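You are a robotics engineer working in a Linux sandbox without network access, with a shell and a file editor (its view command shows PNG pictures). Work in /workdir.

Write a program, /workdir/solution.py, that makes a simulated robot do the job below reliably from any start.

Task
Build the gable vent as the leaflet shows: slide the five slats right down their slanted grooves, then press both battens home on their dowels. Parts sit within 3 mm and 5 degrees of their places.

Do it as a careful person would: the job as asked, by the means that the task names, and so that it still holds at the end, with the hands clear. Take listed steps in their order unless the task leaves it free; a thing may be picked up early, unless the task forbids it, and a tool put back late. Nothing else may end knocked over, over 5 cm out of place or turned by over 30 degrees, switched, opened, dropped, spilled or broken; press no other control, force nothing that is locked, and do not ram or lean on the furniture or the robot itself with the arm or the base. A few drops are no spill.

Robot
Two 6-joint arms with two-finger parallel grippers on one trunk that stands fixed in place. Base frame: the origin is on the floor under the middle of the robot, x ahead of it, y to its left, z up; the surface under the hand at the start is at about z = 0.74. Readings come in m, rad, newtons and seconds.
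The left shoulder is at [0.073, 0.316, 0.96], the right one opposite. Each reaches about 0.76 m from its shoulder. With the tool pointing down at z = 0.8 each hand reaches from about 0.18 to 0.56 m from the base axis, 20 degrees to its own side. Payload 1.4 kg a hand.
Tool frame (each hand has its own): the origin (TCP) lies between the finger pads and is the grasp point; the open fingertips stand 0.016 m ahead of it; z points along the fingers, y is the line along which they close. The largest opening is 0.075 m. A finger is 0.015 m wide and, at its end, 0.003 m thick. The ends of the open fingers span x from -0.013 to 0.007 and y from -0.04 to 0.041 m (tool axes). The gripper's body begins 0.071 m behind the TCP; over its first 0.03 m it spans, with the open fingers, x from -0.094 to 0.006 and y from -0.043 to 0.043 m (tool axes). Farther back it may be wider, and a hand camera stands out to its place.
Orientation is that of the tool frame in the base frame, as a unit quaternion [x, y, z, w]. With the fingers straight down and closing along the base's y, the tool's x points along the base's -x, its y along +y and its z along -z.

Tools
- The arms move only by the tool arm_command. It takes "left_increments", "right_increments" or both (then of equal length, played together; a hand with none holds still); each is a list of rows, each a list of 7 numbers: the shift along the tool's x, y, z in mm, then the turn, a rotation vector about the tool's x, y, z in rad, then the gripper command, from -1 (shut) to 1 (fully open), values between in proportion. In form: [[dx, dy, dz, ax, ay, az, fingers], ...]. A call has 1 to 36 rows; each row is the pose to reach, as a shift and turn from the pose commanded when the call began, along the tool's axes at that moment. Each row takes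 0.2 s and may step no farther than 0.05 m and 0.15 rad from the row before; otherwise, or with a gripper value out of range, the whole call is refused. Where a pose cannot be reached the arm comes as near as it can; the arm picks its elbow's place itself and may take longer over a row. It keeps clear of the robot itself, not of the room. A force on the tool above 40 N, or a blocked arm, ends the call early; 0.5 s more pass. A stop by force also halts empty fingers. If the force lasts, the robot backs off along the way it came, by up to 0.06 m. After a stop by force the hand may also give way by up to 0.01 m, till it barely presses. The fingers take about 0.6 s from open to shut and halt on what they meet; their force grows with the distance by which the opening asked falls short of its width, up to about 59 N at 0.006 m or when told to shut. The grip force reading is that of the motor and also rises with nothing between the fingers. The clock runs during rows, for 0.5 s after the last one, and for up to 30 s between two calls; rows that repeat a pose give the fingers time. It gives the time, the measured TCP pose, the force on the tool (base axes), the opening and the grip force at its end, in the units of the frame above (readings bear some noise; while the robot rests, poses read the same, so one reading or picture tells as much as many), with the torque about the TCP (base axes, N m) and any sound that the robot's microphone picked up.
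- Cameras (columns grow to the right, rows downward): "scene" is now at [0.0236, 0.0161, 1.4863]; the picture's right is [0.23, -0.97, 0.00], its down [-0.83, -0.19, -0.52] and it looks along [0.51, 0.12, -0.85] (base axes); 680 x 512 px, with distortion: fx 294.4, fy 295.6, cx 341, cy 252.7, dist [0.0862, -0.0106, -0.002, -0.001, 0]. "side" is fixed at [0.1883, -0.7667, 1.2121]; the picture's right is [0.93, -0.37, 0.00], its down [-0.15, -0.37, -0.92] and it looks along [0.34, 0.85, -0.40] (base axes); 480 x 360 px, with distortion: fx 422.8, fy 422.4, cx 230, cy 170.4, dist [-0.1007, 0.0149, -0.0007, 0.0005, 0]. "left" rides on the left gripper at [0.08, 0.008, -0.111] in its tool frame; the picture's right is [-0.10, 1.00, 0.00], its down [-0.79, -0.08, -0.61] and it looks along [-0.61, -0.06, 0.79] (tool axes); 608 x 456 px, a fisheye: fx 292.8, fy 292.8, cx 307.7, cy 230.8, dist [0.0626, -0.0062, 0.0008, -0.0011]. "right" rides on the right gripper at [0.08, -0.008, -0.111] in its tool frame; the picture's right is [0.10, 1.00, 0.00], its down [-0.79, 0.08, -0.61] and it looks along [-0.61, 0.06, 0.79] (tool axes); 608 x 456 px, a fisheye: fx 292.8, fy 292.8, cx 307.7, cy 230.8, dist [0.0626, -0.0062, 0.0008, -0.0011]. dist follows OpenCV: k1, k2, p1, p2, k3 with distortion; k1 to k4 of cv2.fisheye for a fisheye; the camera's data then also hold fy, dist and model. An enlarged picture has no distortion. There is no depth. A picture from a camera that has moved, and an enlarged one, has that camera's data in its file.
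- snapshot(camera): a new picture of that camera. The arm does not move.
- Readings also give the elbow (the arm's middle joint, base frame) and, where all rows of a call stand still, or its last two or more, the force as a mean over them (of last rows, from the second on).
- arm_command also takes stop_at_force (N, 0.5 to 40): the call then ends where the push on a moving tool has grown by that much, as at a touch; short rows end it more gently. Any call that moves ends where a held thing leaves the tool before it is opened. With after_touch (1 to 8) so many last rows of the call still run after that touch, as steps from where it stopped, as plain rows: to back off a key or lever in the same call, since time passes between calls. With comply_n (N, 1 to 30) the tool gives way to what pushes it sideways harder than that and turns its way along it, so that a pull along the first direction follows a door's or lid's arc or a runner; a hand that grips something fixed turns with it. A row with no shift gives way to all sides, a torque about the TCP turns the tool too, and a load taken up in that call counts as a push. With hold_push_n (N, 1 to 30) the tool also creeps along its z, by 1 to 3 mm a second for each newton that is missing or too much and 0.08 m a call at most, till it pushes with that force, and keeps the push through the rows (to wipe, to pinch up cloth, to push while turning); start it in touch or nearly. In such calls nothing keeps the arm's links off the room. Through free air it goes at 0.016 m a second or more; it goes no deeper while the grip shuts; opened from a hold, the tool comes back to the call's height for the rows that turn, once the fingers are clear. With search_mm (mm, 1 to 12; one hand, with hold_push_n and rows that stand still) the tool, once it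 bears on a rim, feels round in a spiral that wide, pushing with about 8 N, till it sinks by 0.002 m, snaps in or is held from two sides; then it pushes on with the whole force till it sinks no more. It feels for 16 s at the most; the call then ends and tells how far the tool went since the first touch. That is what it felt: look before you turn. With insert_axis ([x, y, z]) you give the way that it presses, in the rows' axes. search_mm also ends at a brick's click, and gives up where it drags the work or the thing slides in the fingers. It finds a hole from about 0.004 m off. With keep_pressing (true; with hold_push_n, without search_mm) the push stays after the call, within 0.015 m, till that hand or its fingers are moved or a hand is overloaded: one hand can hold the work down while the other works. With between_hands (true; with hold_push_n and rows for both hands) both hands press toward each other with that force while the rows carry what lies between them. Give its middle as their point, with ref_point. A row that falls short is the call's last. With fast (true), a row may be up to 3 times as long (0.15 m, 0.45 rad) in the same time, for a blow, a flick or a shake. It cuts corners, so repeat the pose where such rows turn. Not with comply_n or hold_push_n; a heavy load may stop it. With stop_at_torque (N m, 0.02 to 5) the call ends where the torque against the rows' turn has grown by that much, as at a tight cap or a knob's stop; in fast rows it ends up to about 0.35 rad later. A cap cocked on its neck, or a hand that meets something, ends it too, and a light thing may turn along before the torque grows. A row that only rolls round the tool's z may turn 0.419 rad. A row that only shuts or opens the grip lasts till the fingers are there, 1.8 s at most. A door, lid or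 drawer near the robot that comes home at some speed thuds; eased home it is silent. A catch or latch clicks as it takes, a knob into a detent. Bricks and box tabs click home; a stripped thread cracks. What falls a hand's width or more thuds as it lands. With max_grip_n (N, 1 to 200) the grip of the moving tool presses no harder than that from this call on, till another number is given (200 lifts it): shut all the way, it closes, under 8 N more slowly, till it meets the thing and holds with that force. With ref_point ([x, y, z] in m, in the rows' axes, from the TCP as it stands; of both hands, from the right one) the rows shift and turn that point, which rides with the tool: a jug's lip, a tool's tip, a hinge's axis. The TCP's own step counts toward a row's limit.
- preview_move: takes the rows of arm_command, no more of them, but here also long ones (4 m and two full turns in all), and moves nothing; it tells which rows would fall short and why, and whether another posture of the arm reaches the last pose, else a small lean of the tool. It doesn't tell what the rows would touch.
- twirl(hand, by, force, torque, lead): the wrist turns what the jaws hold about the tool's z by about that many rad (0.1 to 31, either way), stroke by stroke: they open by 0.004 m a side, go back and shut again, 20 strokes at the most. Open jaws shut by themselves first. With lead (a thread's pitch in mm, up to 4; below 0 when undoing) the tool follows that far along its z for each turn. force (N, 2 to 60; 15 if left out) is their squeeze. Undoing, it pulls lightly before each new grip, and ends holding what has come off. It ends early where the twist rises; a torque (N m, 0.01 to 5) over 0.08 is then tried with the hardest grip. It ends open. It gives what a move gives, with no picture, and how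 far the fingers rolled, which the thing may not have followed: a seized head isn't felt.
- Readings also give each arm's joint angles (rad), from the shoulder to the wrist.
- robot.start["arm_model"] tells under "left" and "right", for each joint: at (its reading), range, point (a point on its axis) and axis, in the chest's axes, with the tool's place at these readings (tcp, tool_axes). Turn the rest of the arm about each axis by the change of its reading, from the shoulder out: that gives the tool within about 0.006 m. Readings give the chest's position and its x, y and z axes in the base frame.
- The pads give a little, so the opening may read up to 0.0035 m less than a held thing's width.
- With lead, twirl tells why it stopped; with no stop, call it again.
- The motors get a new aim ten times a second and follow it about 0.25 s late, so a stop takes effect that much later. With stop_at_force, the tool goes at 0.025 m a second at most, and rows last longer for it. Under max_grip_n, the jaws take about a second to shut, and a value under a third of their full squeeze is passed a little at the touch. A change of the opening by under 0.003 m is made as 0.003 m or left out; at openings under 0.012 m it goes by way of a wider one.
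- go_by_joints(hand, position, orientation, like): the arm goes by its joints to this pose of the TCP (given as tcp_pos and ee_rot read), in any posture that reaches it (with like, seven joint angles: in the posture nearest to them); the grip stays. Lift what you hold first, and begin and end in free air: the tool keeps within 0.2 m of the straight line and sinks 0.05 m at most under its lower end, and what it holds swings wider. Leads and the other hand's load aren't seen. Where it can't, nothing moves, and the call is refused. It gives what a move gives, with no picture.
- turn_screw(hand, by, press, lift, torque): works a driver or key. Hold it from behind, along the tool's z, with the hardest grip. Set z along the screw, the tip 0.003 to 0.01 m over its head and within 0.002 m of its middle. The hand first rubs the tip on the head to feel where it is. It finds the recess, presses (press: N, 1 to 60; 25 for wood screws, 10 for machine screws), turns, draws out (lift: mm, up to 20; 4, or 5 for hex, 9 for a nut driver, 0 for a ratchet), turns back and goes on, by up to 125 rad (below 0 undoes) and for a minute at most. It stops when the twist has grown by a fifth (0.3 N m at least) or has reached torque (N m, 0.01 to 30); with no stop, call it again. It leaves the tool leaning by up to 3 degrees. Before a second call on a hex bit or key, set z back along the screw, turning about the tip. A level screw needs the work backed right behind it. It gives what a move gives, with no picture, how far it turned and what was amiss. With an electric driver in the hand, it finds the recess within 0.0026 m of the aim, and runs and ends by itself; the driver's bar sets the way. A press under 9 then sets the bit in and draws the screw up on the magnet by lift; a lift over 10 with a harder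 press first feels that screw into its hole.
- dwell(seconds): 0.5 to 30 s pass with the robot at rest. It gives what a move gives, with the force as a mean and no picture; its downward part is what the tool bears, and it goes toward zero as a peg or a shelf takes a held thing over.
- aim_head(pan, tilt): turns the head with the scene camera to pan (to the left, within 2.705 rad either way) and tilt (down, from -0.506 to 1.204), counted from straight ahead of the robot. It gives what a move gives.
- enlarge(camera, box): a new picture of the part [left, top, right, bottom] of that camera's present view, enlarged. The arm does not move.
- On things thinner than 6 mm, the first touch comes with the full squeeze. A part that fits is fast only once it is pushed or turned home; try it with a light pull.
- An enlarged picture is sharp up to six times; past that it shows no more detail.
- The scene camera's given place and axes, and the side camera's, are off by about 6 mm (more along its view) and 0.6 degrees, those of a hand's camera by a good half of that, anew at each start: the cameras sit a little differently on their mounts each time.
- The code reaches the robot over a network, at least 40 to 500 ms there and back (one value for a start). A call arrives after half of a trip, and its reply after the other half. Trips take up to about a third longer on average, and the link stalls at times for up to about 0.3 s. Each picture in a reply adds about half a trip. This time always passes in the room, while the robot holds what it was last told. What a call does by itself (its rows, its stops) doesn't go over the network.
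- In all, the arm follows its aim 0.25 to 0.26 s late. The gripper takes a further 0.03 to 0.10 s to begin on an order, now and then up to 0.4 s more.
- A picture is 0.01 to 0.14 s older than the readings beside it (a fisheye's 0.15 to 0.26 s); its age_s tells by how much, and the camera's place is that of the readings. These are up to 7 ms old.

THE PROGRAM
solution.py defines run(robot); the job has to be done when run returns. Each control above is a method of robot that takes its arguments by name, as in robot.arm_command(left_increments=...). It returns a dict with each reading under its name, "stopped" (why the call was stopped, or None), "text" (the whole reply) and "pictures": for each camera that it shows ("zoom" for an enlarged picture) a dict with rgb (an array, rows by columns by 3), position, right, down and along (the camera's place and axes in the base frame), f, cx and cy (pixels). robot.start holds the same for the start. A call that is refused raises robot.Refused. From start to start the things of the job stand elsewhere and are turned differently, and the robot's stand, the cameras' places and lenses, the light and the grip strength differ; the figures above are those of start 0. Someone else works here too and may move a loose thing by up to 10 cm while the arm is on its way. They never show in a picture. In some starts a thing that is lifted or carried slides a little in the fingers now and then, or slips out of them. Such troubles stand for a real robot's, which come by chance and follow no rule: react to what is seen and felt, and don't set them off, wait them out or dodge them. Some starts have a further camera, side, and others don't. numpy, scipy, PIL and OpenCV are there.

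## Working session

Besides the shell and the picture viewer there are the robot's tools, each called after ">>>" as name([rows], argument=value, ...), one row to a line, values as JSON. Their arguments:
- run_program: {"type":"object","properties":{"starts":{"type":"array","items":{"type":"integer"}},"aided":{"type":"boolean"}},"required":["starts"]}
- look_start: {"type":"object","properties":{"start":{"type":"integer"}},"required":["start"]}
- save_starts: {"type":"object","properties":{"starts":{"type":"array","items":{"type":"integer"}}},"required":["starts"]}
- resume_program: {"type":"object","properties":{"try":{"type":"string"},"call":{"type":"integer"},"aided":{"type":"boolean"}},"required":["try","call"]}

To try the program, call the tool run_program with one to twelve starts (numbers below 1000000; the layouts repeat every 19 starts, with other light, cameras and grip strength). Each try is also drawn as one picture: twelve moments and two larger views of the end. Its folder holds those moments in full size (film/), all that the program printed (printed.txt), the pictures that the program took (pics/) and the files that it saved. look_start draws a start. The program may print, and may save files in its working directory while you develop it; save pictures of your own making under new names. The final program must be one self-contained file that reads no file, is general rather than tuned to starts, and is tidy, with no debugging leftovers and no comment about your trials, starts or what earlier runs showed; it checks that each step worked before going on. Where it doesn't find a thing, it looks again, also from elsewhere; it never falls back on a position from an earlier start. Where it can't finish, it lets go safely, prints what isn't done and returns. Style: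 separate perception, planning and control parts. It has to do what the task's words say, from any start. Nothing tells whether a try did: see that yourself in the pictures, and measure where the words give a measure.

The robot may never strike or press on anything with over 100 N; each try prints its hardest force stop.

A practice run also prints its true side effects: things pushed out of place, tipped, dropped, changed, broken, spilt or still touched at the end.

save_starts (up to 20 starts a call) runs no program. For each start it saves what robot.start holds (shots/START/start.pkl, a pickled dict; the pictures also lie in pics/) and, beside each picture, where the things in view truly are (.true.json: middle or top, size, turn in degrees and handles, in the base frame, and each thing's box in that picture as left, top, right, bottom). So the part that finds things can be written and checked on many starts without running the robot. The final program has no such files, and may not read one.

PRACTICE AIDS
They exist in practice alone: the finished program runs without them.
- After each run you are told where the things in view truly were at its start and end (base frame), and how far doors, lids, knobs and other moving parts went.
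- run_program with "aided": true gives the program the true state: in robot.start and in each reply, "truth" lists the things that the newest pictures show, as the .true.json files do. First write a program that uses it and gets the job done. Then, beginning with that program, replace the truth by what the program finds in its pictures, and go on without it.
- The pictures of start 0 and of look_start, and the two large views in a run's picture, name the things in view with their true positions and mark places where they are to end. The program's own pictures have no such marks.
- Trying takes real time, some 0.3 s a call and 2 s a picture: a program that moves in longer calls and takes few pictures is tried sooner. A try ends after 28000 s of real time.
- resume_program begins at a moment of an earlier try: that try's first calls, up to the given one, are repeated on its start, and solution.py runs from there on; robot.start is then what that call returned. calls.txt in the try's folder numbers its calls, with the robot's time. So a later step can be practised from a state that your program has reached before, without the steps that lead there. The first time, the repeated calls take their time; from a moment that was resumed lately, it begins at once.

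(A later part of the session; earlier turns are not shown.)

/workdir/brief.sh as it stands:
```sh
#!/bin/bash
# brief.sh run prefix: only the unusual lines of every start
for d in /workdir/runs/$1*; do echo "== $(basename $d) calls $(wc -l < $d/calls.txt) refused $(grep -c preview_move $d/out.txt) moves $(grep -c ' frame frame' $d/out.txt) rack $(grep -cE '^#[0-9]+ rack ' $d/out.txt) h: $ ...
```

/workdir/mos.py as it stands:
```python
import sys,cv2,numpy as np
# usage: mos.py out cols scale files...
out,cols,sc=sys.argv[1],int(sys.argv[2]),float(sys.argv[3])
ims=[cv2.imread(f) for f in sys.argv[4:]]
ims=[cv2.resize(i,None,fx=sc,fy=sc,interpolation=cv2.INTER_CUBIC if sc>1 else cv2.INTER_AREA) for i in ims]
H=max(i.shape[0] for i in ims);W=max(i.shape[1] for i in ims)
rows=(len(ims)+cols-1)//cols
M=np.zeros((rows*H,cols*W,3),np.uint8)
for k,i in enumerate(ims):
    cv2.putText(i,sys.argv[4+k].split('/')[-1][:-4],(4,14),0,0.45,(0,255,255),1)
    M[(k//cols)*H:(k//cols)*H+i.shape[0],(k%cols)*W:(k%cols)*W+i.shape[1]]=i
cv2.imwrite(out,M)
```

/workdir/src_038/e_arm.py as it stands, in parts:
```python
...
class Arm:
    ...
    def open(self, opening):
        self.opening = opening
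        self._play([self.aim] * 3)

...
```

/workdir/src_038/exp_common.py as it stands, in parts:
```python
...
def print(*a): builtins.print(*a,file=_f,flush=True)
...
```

```bash
cd /workdir; ls runs | tail -20; grep -c "heard: snap" runs/038*/out.txt; ./brief.sh 038 200 8
```

```text
036_start20
036_start21
036_start23
037_start22
037_start25
037_start27
037_start28
037_start31
038_start72
038_start73
038_start74
038_start75
038_start76
038_start77
038_start78
038_start79
038_start80
038_start81
038_start82
038_start83
runs/038_start72/out.txt:2
runs/038_start73/out.txt:2
runs/038_start74/out.txt:2
runs/038_start75/out.txt:2
runs/038_start76/out.txt:2
runs/038_start77/out.txt:2
runs/038_start78/out.txt:2
runs/038_start79/out.txt:2
runs/038_start80/out.txt:2
runs/038_start81/out.txt:2
runs/038_start82/out.txt:2
runs/038_start83/out.txt:2
== 038_start72 calls 357 refused 0 moves 2 rack 2 h: 0. 0.1 0.1 0.1 0.2 1.3 -0.  press: -20. -20.  entries 7
== 038_start73 calls 329 refused 0 moves 2 rack 2 h: 0.1 1. 0.8 0.4 0.8 0.2 0.4  press: -20. -28. -20.  entries 7
== 038_start74 calls 322 refused 0 moves 1 rack 2 h: -0.3 0.2 -0. 0.1 0.1 2.9 0.4  press: -20. -20. -28. -35.  entries 7
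#308   ! arm_command stopped in row 28 (right hand): the arm was blocked; the commanded pose is now the measured one heard: snap
== 038_start75 calls 286 refused 0 moves 1 rack 0 h: 0.5 0.4 1.3 -0. 1.3 0.4 0.5  press: -20. -28. -20. -28.  entries 7
== 038_start76 calls 368 refused 0 moves 1 rack 2 h: 0.5 0.5 0.3 0.2 0.8 0.3 1.  press: -20. -20. -28.  entries 8
#122 SETBACK the slat did not find its grooves
== 038_start77 calls 322 refused 0 moves 0 rack 2 h: 0.4 0.4 0.8 0.1 0.4 0.5 0.1  press: -20. -20.  entries 7
== 038_start78 calls 697 refused 0 moves 3 rack 2 h: -0.2 0.5 0. 0.2 1.1 0.7 0.2  press: -20. -20.  entries 22
#272 SETBACK the batten did not find its dowels
#294 SETBACK the held part is not to be made out
#316 SETBACK the held part is not to be made out
#369 SETBACK the batten did not find its dowels
#393 SETBACK the held part is not to be made out
#506 SETBACK the batten did not find its dowels
#528 SETBACK the held part is not to be made out
#567 SETBACK the batten did not find its dowels
== 038_start79 calls 333 refused 0 moves 1 rack 2 h: 0.6 0.8 0.1 0.8 2.3 0.3 0.8  press: -20. -20.  entries 7
== 038_start80 calls 363 refused 0 moves 1 rack 2 h: 0.1 0.3 0.4 0.9 0.5 0.3 4.3 0.5  press: -20. -20. -28. -35. -20.  entries 7
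#321   ! arm_command stopped in row 30 (right hand): the arm was blocked; the commanded pose is now the measured one
#351   ! arm_command stopped in row 24 (left hand): the arm was blocked (hand on something outside); the commanded pose is now the measured one heard: snap
== 038_start81 calls 296 refused 0 moves 1 rack 0 h: -0. 0.2 0.3 0.5 0.7 0.6 0.2  press: -20. -20.  entries 7
#49 SETBACK something is in the way of the left hand
== 038_start82 calls 334 refused 0 moves 1 rack 2 h: -0. 0.5 0.6 0.5 0.3 1.5 2.  press: -20. -28. -20.  entries 9
== 038_start83 calls 327 refused 0 moves 2 rack 2 h: 0. -0.2 -0.1 -0.1 -0.1 0.2 0.6  press: -20. -20.  entries 7
```

```bash
cd /workdir; cat show.sh brief.sh rec.sh build.sh; wc -l src/*.py
```

```text
#!/bin/bash
# show.sh run [from call] [width]: condensed log
f=$(ls -d /workdir/runs/$1* | tail -1)/out.txt
grep -v -E "^#[0-9]+ (look|    glide|align)|preview_move" $f | awk -v n=${2:-0} '{c=substr($1,2)+0; if(c>=n)print}' | cut -c1-${3:-150} | head -${4:-60}
#!/bin/bash
# brief.sh run prefix: only the unusual lines of every start
for d in /workdir/runs/$1*; do echo "== $(basename $d) calls $(wc -l < $d/calls.txt) refused $(grep -c preview_move $d/out.txt) moves $(grep -c ' frame frame' $d/out.txt) rack $(grep -cE '^#[0-9]+ rack ' $d/out.txt) h: $(grep -E '^#[0-9]+ heights' $d/out.txt | sed 's/.*\[//;s/\].*//' | awk '{printf "%s ", ($1>$2?$1:$2)}') press: $(grep -E '^#[0-9]+ press' $d/out.txt | awk -F'[][]' '{split($2,a," ");printf "%s ",a[3]}') entries $(grep -c entered $d/out.txt)"; grep -E "SETBACK|  ! arm|Traceback" $d/out.txt | grep -v "None heard: snap" | cut -c1-${2:-140} | head -${3:-6}; tail -3 $d/printed.txt 2>/dev/null | cut -c1-200; done
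#!/bin/bash
# rec.sh run [lines] : the story of the recoveries
n=$(grep -m1 -E "INJECTED|SETBACK" runs/$1*/out.txt | cut -d' ' -f1 | tr -d '#'); echo "== $1"
./show.sh $1 $n ${3:-125} 900 | grep -v -E "survey|truth slat|truth vent|truth seat|frame move|press \[|heights|heard: snap| rack |take slat|take batten|carried|find frame|handed|\[0.8 [0-9. ]*\]$" | awk '/truth/&&!/ (180|17[0-9]|9[0-9]|8[0-9])$/{next}/entered/{next}{print}' | sed 's/ \[ *[-0-9. ]*\] \[ *[-0-9. ]*\]$//' | grep -v -E "SETBACK injected|heard: thud|find rack" | head -${2:-30}
#!/bin/bash
# build.sh [extra file]: development build;  build.sh final: clean build
cd /workdir
if [ "$1" = final ]; then python3 final.py; else cat src/[a-z]_*.py src/zdev.py $1 > solution.py; fi
python3 -m py_compile solution.py
    96 src/a_geom.py
   208 src/b_parts.py
   459 src/c_vision.py
   105 src/d_kin.py
   206 src/e_arm.py
    37 src/exp1.py
    53 src/exp2.py
    18 src/exp3.py
    30 src/exp4.py
     9 src/exp5.py
    28 src/exp6.py
    26 src/exp7.py
    30 src/exp8.py
    18 src/exp9.py
    45 src/exp_common.py
   312 src/f_bench.py
   187 src/g_plan.py
   400 src/h_grips.py
   299 src/i_skills.py
   219 src/j_job.py
    42 src/kin.py
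    80 src/zdev.py
  2907 total
```

```bash
cd /workdir; ./show.sh 038_start78 225 190 130
```

```text
#231 entered [-0.2  1.6 53.1 -0.2  1.7 53.6]
#236 heights [ 0.1  1.1] 0.958 25.5
#236    truth seat [ 1.   0.6 -0.6] 45
#236 take batten [   0.    0.   13.    0.  180.    0.]
#262 entered [ 1.7 -0.2 13.6  2.2  0.  -3.1]
#262    truth cedar batten [0.545, -0.198, 0.821] -89 4
#262    truth cedar batten [0.538, -0.353, 0.748] 82 0
#266 entered [ 1.4 -0.8 14.   1.9 -0.2 -3.5]
#266    truth cedar batten [0.544, -0.198, 0.821] -89 4
#266    truth cedar batten [0.538, -0.353, 0.748] 82 0
#271 entered [ 1.2  0.1 14.   1.7 -0.6 -3.5]
#271    truth cedar batten [0.544, -0.198, 0.821] -89 4
#271    truth cedar batten [0.538, -0.353, 0.748] 82 0
#272 SETBACK the batten did not find its dowels
#281 survey rack@(522,277,787|-117.7) 0 0
#281 survey batten0@(542,-350,748|-8.1) 0.954 99.6
#281 survey frame@(483,-76,804|-89.7) 0.945 376
#294 SETBACK the held part is not to be made out
#303 survey rack@(522,277,787|-117.7) 0 0
#303 survey batten0@(542,-350,748|-8.1) 0.954 99.6
#303 survey frame@(483,-76,804|-89.7) 0.945 376
#316 SETBACK the held part is not to be made out
#325 survey rack@(522,277,787|-117.7) 0 0
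#325 survey batten0@(543,-350,748|-8.1) 0.954 99.6
#325 survey frame@(484,-76,804|-89.7) 0.944 376
#325 frame move 3.27 1.48 [left (0,-143,-16|180.0) (447,-100,804|-90.0)]
#337 carried frame@(445,-94,803|-89.2)
#337    truth vent frame [0.44, -0.093, 0.779] -88 0
#341 frame frame@(447,-91,804|-89.0)
#341    truth vent frame [0.44, -0.093, 0.779] -89 0
#359 entered [ 1.7  0.4 13.8  2.2 -0.4 -2. ]
#359    truth cedar batten [0.502, -0.212, 0.821] -88 4
#359    truth cedar batten [0.538, -0.353, 0.748] 82 0
#363 entered [ 0.4 -0.  13.7  0.8 -0.1 -2.3]
#363    truth cedar batten [0.502, -0.212, 0.821] -88 3
#363    truth cedar batten [0.538, -0.353, 0.748] 82 0
#368 entered [ 0.4 -2.2 13.9  0.9  0.2 -2.3]
#368    truth cedar batten [0.502, -0.214, 0.821] -89 3
#368    truth cedar batten [0.538, -0.353, 0.748] 82 0
#369 SETBACK the batten did not find its dowels
#379 survey rack@(522,277,787|-117.7) 0 0
#379 survey batten0@(543,-349,748|-8.2) 0.954 99.6
#379 survey frame@(447,-91,804|-88.9) 0.935 370
#393 SETBACK the held part is not to be made out
#403 survey rack@(522,277,787|-117.7) 0 0
#403 survey batten0@(543,-350,748|-8.1) 0.954 99.6
#403 survey frame@(446,-90,804|-88.9) 0.936 370
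#414 take batten [   0.    0.   13.    0.  168.    0.]
#443 entered [-0.4 -0.5  7.2 -0.4  0.4  9.1]
#443    truth cedar batten [0.504, -0.553, 0.748] -89 0
#443    truth cedar batten [0.436, 0.026, 0.82] 91 1
#444   ! arm_command None heard: snap
#444 press [ -0.  -0. -20.] [-0.7  1.3 16.1] 31
#450 heights [-0.   0.7] 0.83 65.5
#450    truth cedar batten [0.504, -0.553, 0.748] -89 0
#450    truth cedar batten [0.437, 0.027, 0.812] 91 0
#450 take batten [   0.    0.   13.    0.  180.    0.]
#496 entered [ 1.6 -1.1 12.7  2.  -1.7 -2.6]
#496    truth cedar batten [0.5, -0.213, 0.821] -88 3
#496    truth cedar batten [0.437, 0.027, 0.812] 91 0
#500 entered [-0.2 -2.6 12.3  0.2 -1.9 -3.3]
#500    truth cedar batten [0.499, -0.214, 0.821] -89 3
#500    truth cedar batten [0.437, 0.027, 0.812] 91 0
#505 entered [-0.6  1.  12.7 -0.1 -2.4 -3.3]
#505    truth cedar batten [0.499, -0.212, 0.821] -88 3
#505    truth cedar batten [0.437, 0.027, 0.812] 91 0
#506 SETBACK the batten did not find its dowels
#515 survey rack@(522,277,787|-117.7) 0 0
#515 survey frame@(446,-91,804|-88.8) 0.902 351
#528 shifted
#528 SETBACK the held part is not to be made out
#537 survey rack@(522,277,787|-117.7) 0 0
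#537 survey frame@(445,-91,804|-88.9) 0.904 351
#557 entered [ 3.1  0.5 13.2  3.6 -0.7 -2.7]
#557    truth cedar batten [0.498, -0.211, 0.821] -88 4
#557    truth cedar batten [0.437, 0.027, 0.812] 91 0
#561 entered [ 3.8  0.6 14.   4.2 -0.6 -2.6]
#561    truth cedar batten [0.498, -0.212, 0.821] -88 4
#561    truth cedar batten [0.437, 0.027, 0.812] 91 0
#566 entered [ 5.1  0.1 14.   5.6 -1.1 -2.9]
#566    truth cedar batten [0.498, -0.212, 0.821] -88 4
#566    truth cedar batten [0.437, 0.027, 0.812] 91 0
#567 SETBACK the batten did not find its dowels
#576 survey rack@(522,277,787|-117.7) 0 0
#576 survey frame@(446,-91,804|-88.8) 0.9 351
#576 frame move 3 1.16 [left (0,-143,-16|180.0) (447,-50,804|-90.0)]
#588 carried frame@(448,-49,803|-90.9)
#588    truth vent frame [0.441, -0.054, 0.779] -91 0
#592 frame frame@(447,-51,804|-91.8)
#592    truth vent frame [0.44, -0.054, 0.779] -91 0
#628 entered [ 5.4  1.1 13.4  5.8 -0.4 -2.3]
#628    truth cedar batten [0.489, -0.174, 0.821] -91 4
#628    truth cedar batten [0.443, 0.066, 0.812] 89 0
#632 entered [ 6.2 -0.5 13.9  6.7 -0.4 -2.1]
#632    truth cedar batten [0.489, -0.175, 0.821] -91 4
#632    truth cedar batten [0.443, 0.066, 0.812] 89 0
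#636 entered [ 6.2 -2.9 13.7  6.6 -0.1 -2.2]
#636    truth cedar batten [0.489, -0.177, 0.821] -92 3
#636    truth cedar batten [0.443, 0.066, 0.812] 89 0
#637 SETBACK the batten did not find its dowels
#646 survey rack@(522,277,787|-117.7) 0 0
#646 survey frame@(447,-51,804|-91.7) 0.876 366
#646 find frame@(447,-51,804|-91.7) 0.876 [0.88 0.51 0.46 0.33 0.61]
#648   ! arm_command stopped in row 12 (right hand): the held thing left the tool; the commanded pose is now the measured one heard: thud
#648 SETBACK the right hand has lost its load
#655 survey rack@(522,277,787|-117.7) 0 0
#655 survey frame@(447,-51,804|-91.7) 0.875 366
#655 find frame@(447,-51,804|-91.7) 0.876 [0.88 0.5 0.46 0.33 0.61]
#655 find batten1@(484,-346,748|-2.7) 0.956 [0.96 0.62 0.59 0.52 0.54]
#655 take batten [   0.    0.   13.    0.  180.    0.]
#684 entered [ 0.  -0.2  7.8  0.   0.1  8. ]
#684    truth cedar batten [0.438, -0.174, 0.82] -91 1
#684    truth cedar batten [0.443, 0.066, 0.812] 89 0
#685   ! arm_command None heard: snap
#685 press [ -0.  -0. -20.] [-0.3  0.5 16.3] 31
#691 heights [ 0.2 -0.1] 0.861 62.7
#691    truth cedar batten [0.438, -0.174, 0.812] -91 1
#691    truth cedar batten [0.443, 0.066, 0.812] 89 0
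```

```bash
cd /workdir; ./show.sh 038_start81 0 190 50; cat runs/038_start81/printed.txt | tail -5; ls runs/038_start81
```

```text
#8 find frame@(488,12,804|-96.2) 0.953 [0.89 0.95 0.46 0.46 0.42 0.43 0.49 0.51 0.57 0.52]
#8 find rack@(495,320,787|-80.6) 0.945 [0.95 0.58 0.55 0.75 0.51]
#8 find batten0@(565,-249,748|10.1) 0.958 [0.96 0.96 0.59 0.66 0.63]
#8 find batten1@(581,-356,748|0.1) 0.956 [0.96 0.59 0.66 0.57 0.51]
#8 front 0.282 [frame@(487,9,804|-96.4) rack@(495,319,787|-80.7) batten0@(565,-249,748|10.1) batten1@(581,-356,748|0.1)]
#8    truth vent frame [0.485, 0.008, 0.779] -97 0
#8    truth cedar batten [0.563, -0.25, 0.748] -80 0
#8    truth cedar batten [0.579, -0.357, 0.748] -90 0
#8    truth slat rack [0.494, 0.318, 0.757] -81 0
#11 find frame@(487,9,804|-96.3) 0.96 [0.85 0.96 0.38 0.4 0.45 0.44 0.41 0.39 0.48 0.53]
#14 find rack@(495,319,787|-80.7) 0.923 [0.92 0.55 0.86 0.55 0.5]
#17 find frame@(487,9,804|-96.4) 0.955 [0.84 0.95 0.75 0.75 0.46 0.54 0.44 0.43 0.33 0.36]
#20 find batten0@(565,-249,748|9.9) 0.915 [0.92 0.74 0.5 0.66 0.4]
#20 frame move 1.52 1.17 [right (0,-143,-16|-0.0) (499,-70,844|-80.0)]
#36 carried frame@(498,-69,844|-79.7)
#36    truth vent frame [0.494, -0.07, 0.815] -79 1
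#40 frame frame@(494,-70,804|-80.0)
#40    truth vent frame [0.493, -0.073, 0.779] -80 0
#49 SETBACK something is in the way of the left hand
#59 survey rack@(494,320,787|-80.6) 0.669 280
#59 find rack@(445,311,787|-81.1) 0.836 [0.84 0.5 0.47 0.68 0.44]
#59 survey batten0@(565,-249,748|9.9) 0.962 49.8
#59 survey batten1@(581,-356,748|-0.0) 0.958 87.6
#59 survey frame@(494,-70,804|-80.0) 0.946 242
#59 take slat [   0.    0.   31.    0.  170.    0.]
#88 entered [  0.1   1.3  53.8   0.1   1.1  53.7]
#93 heights [-0.  -0.7] 0.908 32.7
#93    truth seat [-0.5  0.4 -0.4] 45
#93 take slat [   0.    0.   31.    0.  170.    0.]
#120 entered [  1.6   0.9  55.6   1.6   1.9  57.6]
#125 heights [-0.4  0.2] 0.973 25
#125    truth seat [ 0.5  0.5 -0.5] 45
#125 take slat [   0.    0.   31.    0.  170.    0.]
#149 entered [-0.4 -0.2 54.6 -0.3  0.5 55.4]
#154 heights [ 0.3 -0. ] 0.977 25.2
#154    truth seat [-0.6  0.1 -0.1] 45
#154 take slat [   0.    0.   31.    0.  170.    0.]
#182 entered [-1.3  0.3 54.3 -1.3  1.6 56.4]
#187 heights [ 0.5  0.4] 0.841 25.2
#187    truth seat [-0.5  0.3 -0.3] 45
#187 take slat [   0.    0.   31.    0.  170.    0.]
#212 entered [-1.1  0.5 49.9 -1.1  1.4 48.5]
#217 heights [ 0.1  0.7] 0.92 23.8
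#217    truth seat [ 1.5  0.3 -0.3] 45
#217 take batten [   0.    0.   13.    0.  156.    0.]
#247 entered [-0.6  0.4  6.9 -0.6  0.5  6.7]
#247    truth cedar batten [0.471, 0.045, 0.819] -80 0
#247    truth cedar batten [0.579, -0.357, 0.748] -90 0
#248   ! arm_command None heard: snap
#248 press [ -0.  -0. -20.] [  1.9   1.8  16.2] 31.1
calls.txt
film
film.png
look011.jpg
look014.jpg
look017.jpg
look020.jpg
look025.jpg
look027.jpg
look040.jpg
look043.jpg
look045.jpg
look062.jpg
look064.jpg
look075.jpg
look080.jpg
look085.jpg
look088.jpg
look093.jpg
look097.jpg
look099.jpg
look110.jpg
look116.jpg
look120.jpg
look125.jpg
look129.jpg
look131.jpg
look142.jpg
look146.jpg
look149.jpg
look154.jpg
look157.jpg
look159.jpg
look174.jpg
look179.jpg
look182.jpg
look187.jpg
look190.jpg
look192.jpg
look203.jpg
look209.jpg
look212.jpg
look217.jpg
look221.jpg
look223.jpg
look237.jpg
look243.jpg
look247.jpg
look254.jpg
look258.jpg
look260.jpg
look273.jpg
look279.jpg
look283.jpg
look290.jpg
out.txt
pics
printed.txt
scenes.pkl
solution.py
state049.pkl
```

```bash
cd /workdir; grep -v preview runs/038_start78/out.txt | awk '{c=substr($1,2)+0; if(c<=9 || (c>=236 && c<=296) || (c>=450&&c<=497))print}' | grep -v glide | cut -c1-220 | head -90; ls runs/038_start78 | tr '\n' ' '
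```

```text
#8 find frame@(513,-91,804|-88.7) 0.968 [0.9 0.97 0.53 0.53 0.39 0.39 0.48 0.47 0.6 0.56]
#8 find rack@(522,282,787|-117.7) 0.951 [0.95 0.64 0.56 0.49 0.58]
#8 find batten0@(543,-349,748|-7.9) 0.955 [0.91 0.96 0.51 0.6 0.57]
#8 find batten1@(510,-261,748|-2.1) 0.91 [0.91 0.51 0.6 0.42 0.51]
#8 front 0.286 [frame@(512,-92,804|-88.8) rack@(522,281,787|-117.7) batten0@(543,-349,748|-7.9) batten1@(510,-261,748|-2.1)]
#8    truth vent frame [0.506, -0.095, 0.779] -89 0
#8    truth cedar batten [0.504, -0.265, 0.748] -92 0
#8    truth cedar batten [0.538, -0.353, 0.748] 82 0
#8    truth slat rack [0.515, 0.278, 0.757] -118 0
#236 look l[ 1.2  1.   0.3 -0.1  0.2 -0.3] r[ 0.  -0.  -0.2 -0.  -0.   0. ] slat0:0.94(16)/0.99(8) batten0:0.86(35)/0.00(0) batten1:0.80(11)/0.87(20) frame:0.92(201)/0.93(217)
#236 heights [ 0.1  1.1] 0.958 25.5
#236    truth seat [ 1.   0.6 -0.6] 45
#236 take batten [   0.    0.   13.    0.  180.    0.]
#240 look r[-0.9 -1.5 -0.  -0.1 -0.   0.1] batten1:0.72(17) batten0:0.94(22) frame:0.89(114)
#242 look r[-0.2  0.1 -0.2 -0.  -0.2 -0.1] batten0:0.91(21) frame:0.94(91)
#255 look l[ 1.1  3.9  1.4 -0.4 -0.1 -0.2] r[-0.4 -0.4 -0.3  0.1  0.1  0.1] batten1:0.63(29)/0.74(10) batten0:0.94(15)/0.93(46) frame:0.92(209)/0.94(124)
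#258 look l[-0.  -0.   0.1 -0.  -0.  -0. ] r[ 0.4 -0.3  0.2  0.  -0.   0.1] batten1:0.71(29)/0.79(10) batten0:0.97(13)/0.92(49) frame:0.88(195)/0.88(118)
#258 align [ 0.2 -0.8 -1.3  0.2 -0.1 -0.6]
#262 look l[ 0.1  0.1  0.1 -0.1  0.   0. ] r[-0.7  0.8 -0.8 -0.1 -0.2 -0.1] batten1:0.65(28)/0.76(10) batten0:0.99(9)/0.91(49) frame:0.89(171)/0.91(125)
#262 entered [ 1.7 -0.2 13.6  2.2  0.  -3.1]
#262    truth cedar batten [0.545, -0.198, 0.821] -89 4
#262    truth cedar batten [0.538, -0.353, 0.748] 82 0
#266 look l[-0.1 -0.  -0.1 -0.  -0.1  0. ] r[ 0.1 -0.4 -0.3 -0.  -0.  -0. ] batten1:0.66(28)/0.77(10) batten0:0.98(9)/0.91(49) frame:0.90(171)/0.91(125)
#266 entered [ 1.4 -0.8 14.   1.9 -0.2 -3.5]
#266    truth cedar batten [0.544, -0.198, 0.821] -89 4
#266    truth cedar batten [0.538, -0.353, 0.748] 82 0
#271 look l[-0.  0.  0. -0. -0. -0.] r[-0.1 -0.9  0.3 -0.  -0.1  0.1] batten1:0.68(28)/0.76(10) batten0:0.99(9)/0.92(49) frame:0.89(171)/0.89(125)
#271 entered [ 1.2  0.1 14.   1.7 -0.6 -3.5]
#271    truth cedar batten [0.544, -0.198, 0.821] -89 4
#271    truth cedar batten [0.538, -0.353, 0.748] 82 0
#272 SETBACK the batten did not find its dowels
#281 survey rack@(522,277,787|-117.7) 0 0
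#281 survey batten0@(542,-350,748|-8.1) 0.954 99.6
#281 survey frame@(483,-76,804|-89.7) 0.945 376
#288 look l[-1.6 -0.1 -0.6  0.4  0.2 -0.1] r[-0.4  0.  -0.2  0.   0.   0.1] batten1:0.52(35)/0.74(10) batten0:0.80(16)/0.91(49) frame:0.96(198)/0.95(127)
#294 look l[-0.1  0.   0.   0.   0.   0. ] r[ 0.1  1.   0.3  0.   0.  -0.2] batten1:0.47(41)/0.74(10) batten0:0.95(20)/0.92(49) frame:0.91(188)/0.94(119)
#294 SETBACK the held part is not to be made out
#450 look l[-0.   0.1 -0.1 -0.  -0.  -0. ] r[-0.5 -1.7  0.5  0.1  0.3  0.1] batten0:0.82(45)/0.85(20) frame:0.89(100)/0.92(137)
#450 heights [-0.   0.7] 0.83 65.5
#450    truth cedar batten [0.504, -0.553, 0.748] -89 0
#450    truth cedar batten [0.437, 0.027, 0.812] 91 0
#450 take batten [   0.    0.   13.    0.  180.    0.]
#454 look r[-0.3  0.9 -1.2 -0.1 -0.   0. ] batten1:0.89(17) frame:0.95(26)
#456 look r[ 0.2  0.3  0.2 -0.  -0.   0. ] frame:0.87(12) batten1:0.87(14)
#468 look l[-1.7  1.6 -0.1 -0.2 -0.1 -0.2] r[ 0.1 -1.   0.3  0.   0.   0.1] batten1:0.60(29)/0.71(11) frame:0.90(203)/0.91(119)
#474 look l[-0.   0.1  0.2 -0.  -0.   0. ] r[ 0.2  1.  -0.1 -0.  -0.  -0.1] batten1:0.71(29)/0.81(11) frame:0.85(183)/0.88(112)
#474 align [-0.5  1.4 -2.3 -0.5  1.2  0.1]
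#480 look l[ 0. -0.  0.  0. -0.  0.] r[ 0.2  0.6 -0.  -0.1 -0.1  0. ] batten1:0.70(30)/0.79(11) frame:0.86(195)/0.89(114)
#480 align [ 1.4 -0.1  1.5  1.4 -0.2  0.9]
#486 look l[-0.1  0.1  0.1 -0.  -0.   0. ] r[ 0.2  0.2  0.2  0.1 -0.  -0.1] batten1:0.72(29)/0.85(11) frame:0.85(195)/0.86(129)
#486 align [-0.9 -1.5 -2.1 -0.9 -1.2 -1.2]
#492 look l[ 0.1 -0.  -0.1 -0.  -0.   0. ] r[-0.3 -0.1 -0.1  0.1 -0.1 -0. ] batten1:0.69(30)/0.84(10) frame:0.86(195)/0.86(115)
#492 align [ 0.2 -0.1  1.4  0.2 -0.   0.8]
#496 look l[ 0.1 -0.  -0.2  0.  -0.   0. ] r[-0.8 -1.  -0.6 -0.2 -0.1  0.2] batten1:0.70(28)/0.78(10) frame:0.86(167)/0.91(127)
#496 entered [ 1.6 -1.1 12.7  2.  -1.7 -2.6]
#496    truth cedar batten [0.5, -0.213, 0.821] -88 3
#496    truth cedar batten [0.437, 0.027, 0.812] 91 0
calls.txt film film.png look011.jpg look014.jpg look017.jpg look020.jpg look025.jpg look027.jpg look037.jpg look040.jpg look042.jpg look051.jpg look054.jpg look056.jpg look072.jpg look077.jpg look080.jpg look085.jpg look089.jpg look091.jpg look102.jpg look108.jpg look114.jpg look117.jpg look122.jpg look127.jpg look129.jpg look142.jpg look145.jpg look148.jpg look153.jpg look158.jpg look160.jpg look173.jpg look179.jpg look182.jpg look187.jpg look191.jpg look193.jpg look201.jpg look204.jpg look206.jpg look220.jpg look223.jpg look227.jpg look231.jpg look236.jpg look240.jpg look242.jpg look255.jpg look258.jpg look262.jpg look266.jpg look271.jpg look288.jpg look294.jpg look310.jpg look316.jpg look330.jpg look332.jpg look341.jpg look349.jpg look355.jpg look359.jpg look363.jpg look368.jpg look387.jpg look393.jpg look406.jpg look417.jpg look419.jpg look433.jpg look439.jpg look443.jpg look450.jpg look454.jpg look456.jpg look468.jpg look474.jpg look480.jpg look486.jpg look492.jpg look496.jpg look500.jpg look505.jpg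 look522.jpg look528.jpg look544.jpg look548.jpg look553.jpg look557.jpg look561.jpg look566.jpg look581.jpg look583.jpg look592.jpg look601.jpg look607.jpg look613.jpg look619.jpg look624.jpg look628.jpg look632.jpg look636.jpg look658.jpg look660.jpg look671.jpg look677.jpg look680.jpg look684.jpg look691.jpg out.txt pics printed.txt scenes.pkl solution.py state272.pkl state294.pkl state316.pkl state369.pkl state393.pkl state506.pkl state528.pkl state567.pkl state637.pkl state648.pkl 
```

```bash
cd /workdir; cat src/i_skills.py
```

```text
# =============================================================================
# Control: taking, carrying and fitting the parts
# =============================================================================

DOWN_TO_BENCH = 4 * MM   # the fingertips go right down beside a flat part, which leaves them little to hold
SLAT_PUSHES = (8, 12)
FEELING = 7              # newtons with which a batten feels for its dowels
PRESSES = (20, 28, 35)   # newtons, tried in turn until it snaps home
ON_THE_DOWELS = DOWEL_HEIGHT - 3 * MM   # an end that is lower than this has its dowel in its hole


def ends(part, seat, half_length):
    """Where the two ends of a part lie from their places in a seat, in the seat's axes."""
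    offsets = np.array([(half_length, 0, 0), (-half_length, 0, 0)])
    local = inverse(seat) @ part.pose
    return apply(local, offsets * np.sign(local[0, 0])) - offsets


class Skills:
    """The single steps of the job. Each one checks its result and raises Setback if that isn't right."""

    def __init__(self, rig, bench, space):
        self.rig, self.bench, self.space = rig, bench, space

    def go(self, arm, target):
        path = self.space.route(arm, target)
        if path is None:
            self.step_aside(self.rig.other(arm))
            path = self.space.route(arm, target)
        if path is None:
            raise Setback(f'the {arm.side} arm finds no free way')
        arm.travel(path)

    def step_aside(self, arm):
        path = self.space.route(arm, self.space.aside(arm))
        if path is not None and apart(arm.pose, self.space.aside(arm))[0] > 0.03:
            arm.travel(path)

    def withdraw(self, arm):
        """Draws a hand that is down among the parts back along its fingers."""
        depth = THINGS_TOP + 30 * MM - arm.pose[2, 3]
        if depth > 0:
            arm.glide(self.space.above(arm, arm.pose @ shift(z=-min(depth, 40 * MM)), max(depth - 30 * MM, 0)), lead=arm.free_lead)

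    def look_from(self, arm, spot, toward, distance=0.27, **wishes):
        """Takes a hand camera to where it sees a spot well. Returns whether there was such a place."""
        for target in itertools.islice(self.space.viewpoints(arm, spot, toward, distance, **wishes), 4):
            path = self.space.route(arm, target)
            if path is not None:
                arm.travel(path)
                return True
        return False

    def sights(self, spots):
        """What a camera should see to tell where some spots lie on the frame."""
        corners = box_corners((-0.12, -0.14, 5 * MM), (0.12, 0.14, 5 * MM))[::2]
        rim = np.vstack([corners, (corners + corners[[1, 3, 0, 2]]) / 2])
        return [(spot, 0.35) for spot in spots] + [(point, 0.12) for point in apply(self.bench.frame.pose, rim)]

    def observe(self, worker, tools, spots, toward):
        """Brings a hand to the first of the tool poses at which it is to work, and the other one's camera to watch."""
        observer, work = self.rig.other(worker), worker.calibration.joints(np.array(tools))
        self.go(worker, tools[0])
        keep_clear = [(estimate.pose, solid) for joints in work for estimate, solid in worker.solids(joints)]
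        keep_clear += self.space.partner(observer)[len(worker.solids()):]
        if not any(self.look_from(observer, spots.mean(0), toward, landmarks=self.sights(spots), keep_clear=keep_clear, berth=berth)
                   and worker.may_follow(work) for berth in (45 * MM, 28 * MM, 80 * MM)):
            self.step_aside(observer)
        self.bench.inspect(self.rig.arms, self.bench.frame, [(worker.load, SLID)] if worker.load else [])

    def grip(self, arm, part, hold, width, loose=(), deeper=0.0):
        """Puts the open fingers round a part and shuts them."""
        root, is_held = part.base if part.base is self.bench.rack else part, self.bench.is_held(part)
        eyes, spread = self.rig.arms if is_held else [arm], ASKEW if is_held or part is self.bench.fallen else NUDGED
        poised = hold @ shift(z=-6 * MM)
        arm.opening = opening_for(width)
        self.go(arm, part.pose @ hold @ APPROACH if is_held else self.space.above(arm, part.pose @ hold, 60 * MM))
        self.bench.inspect(eyes, root, [(root, spread)])
        if is_held or arm.opening < width + PLAY / 2:
            arm.settle(part.pose @ hold @ shift(z=-30 * MM), within=3 * MM)
            self.bench.inspect(eyes, root, [(root, spread)])
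            arm.settle(part.pose @ poised @ shift(z=-3 * MM), within=1.0 * MM)
        else:
            arm.glide(part.pose @ hold @ shift(z=-30 * MM), part.pose @ poised)
            self.bench.inspect(eyes, root, loose)
        if apart(arm.pose, part.pose @ poised)[0] > 11 * MM:
            raise Setback(f'something is in the way of the {arm.side} hand')
        arm.settle(part.pose @ hold, within=1.8 * MM)
        if deeper:
            arm.glide(part.pose @ hold @ shift(z=deeper))
        arm.close()
        if not max(width - 8 * MM, 4 * MM) < arm.gap < width + 3 * MM:
            arm.open(opening_for(width))
            raise Setback(f'the {arm.side} hand missed its grip')

    def take(self, arm, part, hold, loose=()):
        """Takes hold of a slat or a batten, which comes to lie square between the fingers."""
        _, width, thickness = size_from(face_of(hold), part)
        self.grip(arm, part, hold, width, loose, DOWN_TO_BENCH if thickness < 20 * MM else 0.0)
        side = max(FACES[face_of(hold)] @ EITHER_END, key=lambda side: side[:3, 1] @ hold[:3, 1])
        tool = inverse(part.pose @ side) @ arm.pose
        lean = np.arctan2(-tool[0, 2], -tool[2, 2])
        self.bench.take_up(arm, part, side @ shift(tool[0, 3], 0, tool[2, 3]) @ turn('y', lean) @ FINGERS_DOWN)

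    def pick_up(self, arm, part, hold, rise, loose=()):
        self.take(arm, part, hold, loose)
        lifted = shift(z=30 * MM) @ arm.pose
        arm.glide(lifted, self.space.above(arm, lifted, rise - 30 * MM))

    def hand_over(self, giver, place, hold):
        """Brings a load to a pose in the air, where the other hand takes it by the given hold."""
        taker, part = self.rig.other(giver), giver.load
        self.step_aside(taker)
        self.go(giver, place @ inverse(part.local))
        self.take(taker, part, hold)
        giver.open(opening_for(giver.gap))
        giver.glide(giver.pose @ APPROACH)
        self.step_aside(giver)

    def set_down(self, arm, base, local):
        """Stands the held part on the bench or in the rack."""
        part, width = arm.load, arm.gap
        place = local if base is None else base.pose @ local
        self.go(arm, self.space.above(arm, place @ inverse(part.local), 100 * MM))
        self.bench.look([arm], [(part, IN_HAND)])
        arm.settle(shift(z=35 * MM) @ place @ inverse(part.local))
        rest = arm.lead
        arm.glide(shift(z=-3 * MM) @ place @ inverse(part.local), pace=0.15)
        if part.pose[2, 3] > place[2, 3] + 12 * MM:
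            raise Setback('the part does not go down where it is to stand')
        arm.follow([arm.joints], lead=rest)
        self.bench.put_down(part, base, local)
        arm.open(width + PLAY)
        self.withdraw(arm)

    def slide_rack(self, slat, hold, distance):
        """Slides the rack along its length by a slat that stands in it. Returns how far it has gone."""
        arm, rack = self.rig.left, self.bench.rack
        self.grip(arm, slat, hold, SLAT_SIZE[1], [(slat, IN_SLOT)])
        start, grip, rest = rack.pose, inverse(rack.pose) @ arm.pose, arm.lead
        goal = start @ shift(y=distance + 5 * MM * np.sign(distance)) @ grip
        arm.glide(goal, pace=0.25)
        arm.settle(goal, within=4 * MM, tries=2)
        arm.glide(arm.pose @ inverse(grip) @ shift(y=-5 * MM * np.sign(distance)) @ grip, lead=rest)
        rack.local = start @ shift(y=(inverse(start) @ arm.pose)[1, 3] - grip[1, 3])
        arm.open(SLAT_SIZE[1] + PLAY)
        self.withdraw(arm)
        self.bench.inspect([arm], rack, [(rack, on_bench(6 * MM, 2 * DEG))], again=False)
        return (inverse(start) @ rack.pose)[1, 3]

    def move_frame(self, arm, hold, way):
        """Takes the frame by a wall and lifts or slides it along the given poses."""
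        frame = self.bench.frame
        self.step_aside(self.rig.other(arm))
        self.grip(arm, frame, hold, WALL)
        rest = arm.lead
        self.bench.take_up(arm, frame, inverse(frame.pose) @ arm.pose)
        try:
            if way[0][2, 3] > FRAME_TOP:
                arm.glide(way[0] @ hold, pace=0.25)
                arm.settle(way[0] @ hold, within=4 * MM, tries=3)
            arm.glide(*(place @ hold for place in way[1:]), pace=0.4)
            arm.settle(way[-1] @ hold, within=4 * MM, tries=2)
            note('carried', frame); truths('frame')
        finally:
            if not arm.has_dropped():
                arm.glide(level(frame.pose, FRAME_TOP) @ hold, pace=0.2, lead=rest)
                self.bench.put_down(frame, None, level(frame.pose, FRAME_TOP))
                arm.open(WALL + PLAY)
        self.withdraw(arm)
        self.bench.inspect([arm], frame, [(frame, on_bench(8 * MM, 3 * DEG))], again=False)

    def align(self, worker, seat, pose_in_seat, within):
        """Brings the held part to a pose in a seat of the frame, by sight of both hand cameras."""
        part, frame = worker.load, self.bench.frame
        for _ in range(4):
            worker.settle(frame.pose @ seat @ pose_in_seat @ inverse(part.local), within)
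            if self.bench.belies(self.bench.inspect(self.rig.arms, frame, [(part, IN_HAND)]), part, 0.58):
                raise Setback('the held part is not to be made out')
            miss = ends(part, frame.pose @ seat @ pose_in_seat, 0.12)
            note('align', (miss / MM).ravel())
            if np.abs(miss * (1, 1, 0.6)).max() < 1.4 * within:
                return
        if np.abs(miss).max() > 5 * MM:
            raise Setback(f'the {worker.side} hand does not come to rest where it should')

    def insert_slat(self, groove, end):
        """Slides the held slat down its grooves. One end goes in first and shows the other its way."""
        arm, frame, seat = self.rig.left, self.bench.frame, slat_seat(groove)
        slat = arm.load

        def tool(in_seat):
            return frame.pose @ seat @ in_seat @ end @ inverse(slat.local)

        release = release_height(groove, end @ inverse(slat.local))
        side = np.sign(apply(inverse(frame.pose), self.rig.right.model.base)[0])
        mouths = apply(frame.pose @ seat, [(x, 4 * MM, 50 * MM) for x in (-0.11, 0.11)])
        first, *entry = (slat_entry(side, *stage) for stage in SLAT_ENTRY)
        self.observe(arm, [tool(shift(z=POISED)), tool(first), tool(shift(z=release))], mouths,
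                     frame.pose[:3, :3] @ (0.5 * side, 0.45, 1))
        self.align(arm, seat, first @ end, 1.1 * MM)
        rest = arm.lead
        arm.glide(*map(tool, entry), pace=0.12)
        self.bench.inspect(self.rig.arms, frame, [(slat, IN_HAND)])
        places = ends(slat, frame.pose @ seat, SLAT_SIZE[0] / 2)
        note('entered', (places / MM).ravel())
        if np.any(np.abs(places) > np.array([7, 5, 64]) * MM):
            arm.glide(tool(shift(z=POISED)), pace=0.25, lead=rest)
            raise Setback('the slat did not find its grooves')
        arm.glide(tool(shift(z=release)), pace=0.2)
        self.bench.put_down(slat, frame, seat)
        arm.open(SLAT_RELEASE_OPENING)
        arm.glide(arm.pose @ shift(z=-60 * MM))

    def heights(self, part):
        """Looks how far the two ends of a fitted part stand over its seat."""
        frame, seat = self.bench.frame, self.bench.seat(part)
        half_length, spread = (SLAT_SIZE[0] / 2, IN_GROOVE) if part.shape is SLAT else (DOWEL_Y, ON_DOWELS)
        is_near = any(apart(arm.pose, part.pose)[0] < 0.2 for arm in self.rig.arms)
        for arm in (None,) * is_near + self.rig.arms:
            if arm is not None:
                spots = apply(frame.pose @ seat, [(x, 0, 20 * MM) for x in (-half_length, half_length)])
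                self.step_aside(self.rig.other(arm))
                self.look_from(arm, spots.mean(0), unit(arm.model.base - spots.mean(0)) * 0.6 + AXES[2],
                               landmarks=self.sights(spots))
            part.local = seat
            scene = self.bench.inspect(self.rig.arms, frame, [(part, spread)])
            share = scene.support([part])[0]
            if part.shape is SLAT and share < 0.8:
                self.bench.try_places(scene, part, [(frame, seat @ shift(z=35 * MM), HALF_IN)], share + 0.05)
            places = ends(part, frame.pose @ seat, half_length)
            note('heights', places[:, 2] / MM, *scene.support([part]))
            if self.bench.bears_out(scene, [part], least=0.5):
                return places[:, 2]
        self.bench.lose(part)
        raise Setback('a fitted part is not to be seen in its seat')

    def push_home(self, part, arm, tool):
        """Pushes a fitted part down to its seat with shut fingertips, the tool at the given pose in the part's axes."""
        frame, seat, snaps = self.bench.frame, self.bench.seat(part), self.rig.snaps
        arm.opening = 0.0
        self.observe(arm, [shift(z=40 * MM) @ part.pose @ shift(z=15 * MM) @ tool, frame.pose @ seat @ tool],
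                     (part.pose @ tool)[None, :3, 3], AXES[2])
        arm.settle(part.pose @ shift(z=15 * MM) @ tool)
        self.bench.inspect(self.rig.arms, frame, [(part, IN_HAND)])
        arm.settle(part.pose @ shift(z=10 * MM) @ tool)
        rest, start = arm.lead, arm.pose
        arm.glide(part.pose @ tool, frame.pose @ seat @ shift(z=-6 * MM) @ tool, pace=0.15)
        for force in SLAT_PUSHES if part.shape is SLAT else PRESSES:
            if self.rig.snaps == snaps:
                arm.press(-force * (frame.pose @ seat)[:3, 2], rest)
        arm.glide(start, lead=rest)
        self.withdraw(arm)

    def seek_dowels(self, arm, seat, places, width):
        """Sweeps those ends of the held batten that still stand on top of their dowels to and fro, keeping the push."""
        high, start, targets = places[:, 2] > ON_THE_DOWELS, inverse(seat) @ arm.pose, []
        pattern = ((0, 1), (0, -1), (0, 0)) + ((0.6, 0), (0.6, 1), (-0.6, 1), (-0.6, -1), (0.6, -1), (0, 0)) * bool(high.all())
        for along, across in np.array(pattern) * width:
            moves = high * (across * -np.sign(places[high, 1].mean()) - places[:, 1])
            targets.append(seat @ shift(along - high.all() * places[:, 0].mean(), moves.mean())
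                           @ turn('z', (moves[0] - moves[1]) / (2 * DOWEL_Y)) @ start)
        arm.glide(*targets, pace=0.08)

    def place_batten(self, stile, end):
        """Sets the held batten on its dowels and presses it down."""
        arm, frame, seat = self.rig.right, self.bench.frame, batten_seat(stile)
        batten = arm.load

        def tool(height):
            return frame.pose @ seat @ shift(z=height) @ end @ inverse(batten.local)

        holes = apply(frame.pose @ seat, [(x, 0, 30 * MM) for x in (-DOWEL_Y, DOWEL_Y)])
        outward = unit((self.rig.left.model.base - holes.mean(0)) * (1, 1, 0))
        self.observe(arm, [tool(45 * MM), tool(0), tool(-25 * MM)], holes, 0.6 * outward + AXES[2])
        self.align(arm, seat, shift(z=DOWEL_HEIGHT + 5 * MM) @ end, 0.8 * MM)
        rest, snaps = arm.lead, self.rig.snaps
        arm.glide(tool(DOWEL_HEIGHT - 5 * MM), pace=0.08)
        for sweep in (6 * MM, 10 * MM, None):
            arm.bear(-FEELING * AXES[2], rest)
            self.bench.inspect(self.rig.arms, frame, [(batten, IN_HAND)])
            places = ends(batten, frame.pose @ seat, DOWEL_Y)
            note('entered', (places / MM).ravel()); truths('batten')
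            is_astray = np.abs(places[:, :2]).max() > 9 * MM
            if places[:, 2].max() < ON_THE_DOWELS and not is_astray:
                break
            if sweep is None or is_astray:
                arm.glide(tool(30 * MM), pace=0.25, lead=rest)
                raise Setback('the batten did not find its dowels')
            self.seek_dowels(arm, frame.pose @ seat, places, sweep)
        for force in PRESSES:
            if self.rig.snaps == snaps:
                arm.press(-force * AXES[2], rest)
        arm.follow([arm.joints], lead=rest)
        self.bench.put_down(batten, frame, seat)
        arm.open(BATTEN_SIZE[1] + 16 * MM)
        self.withdraw(arm)
```

```bash
cd /workdir; python3 mos.py v/a.png 1 1.0 runs/038_start78/look240.jpg runs/038_start78/look242.jpg runs/038_start78/look258.jpg; python3 -c "
from PIL import Image; print(Image.open('/workdir/v/a.png').size)"
```

```text
(1824, 2052)
```

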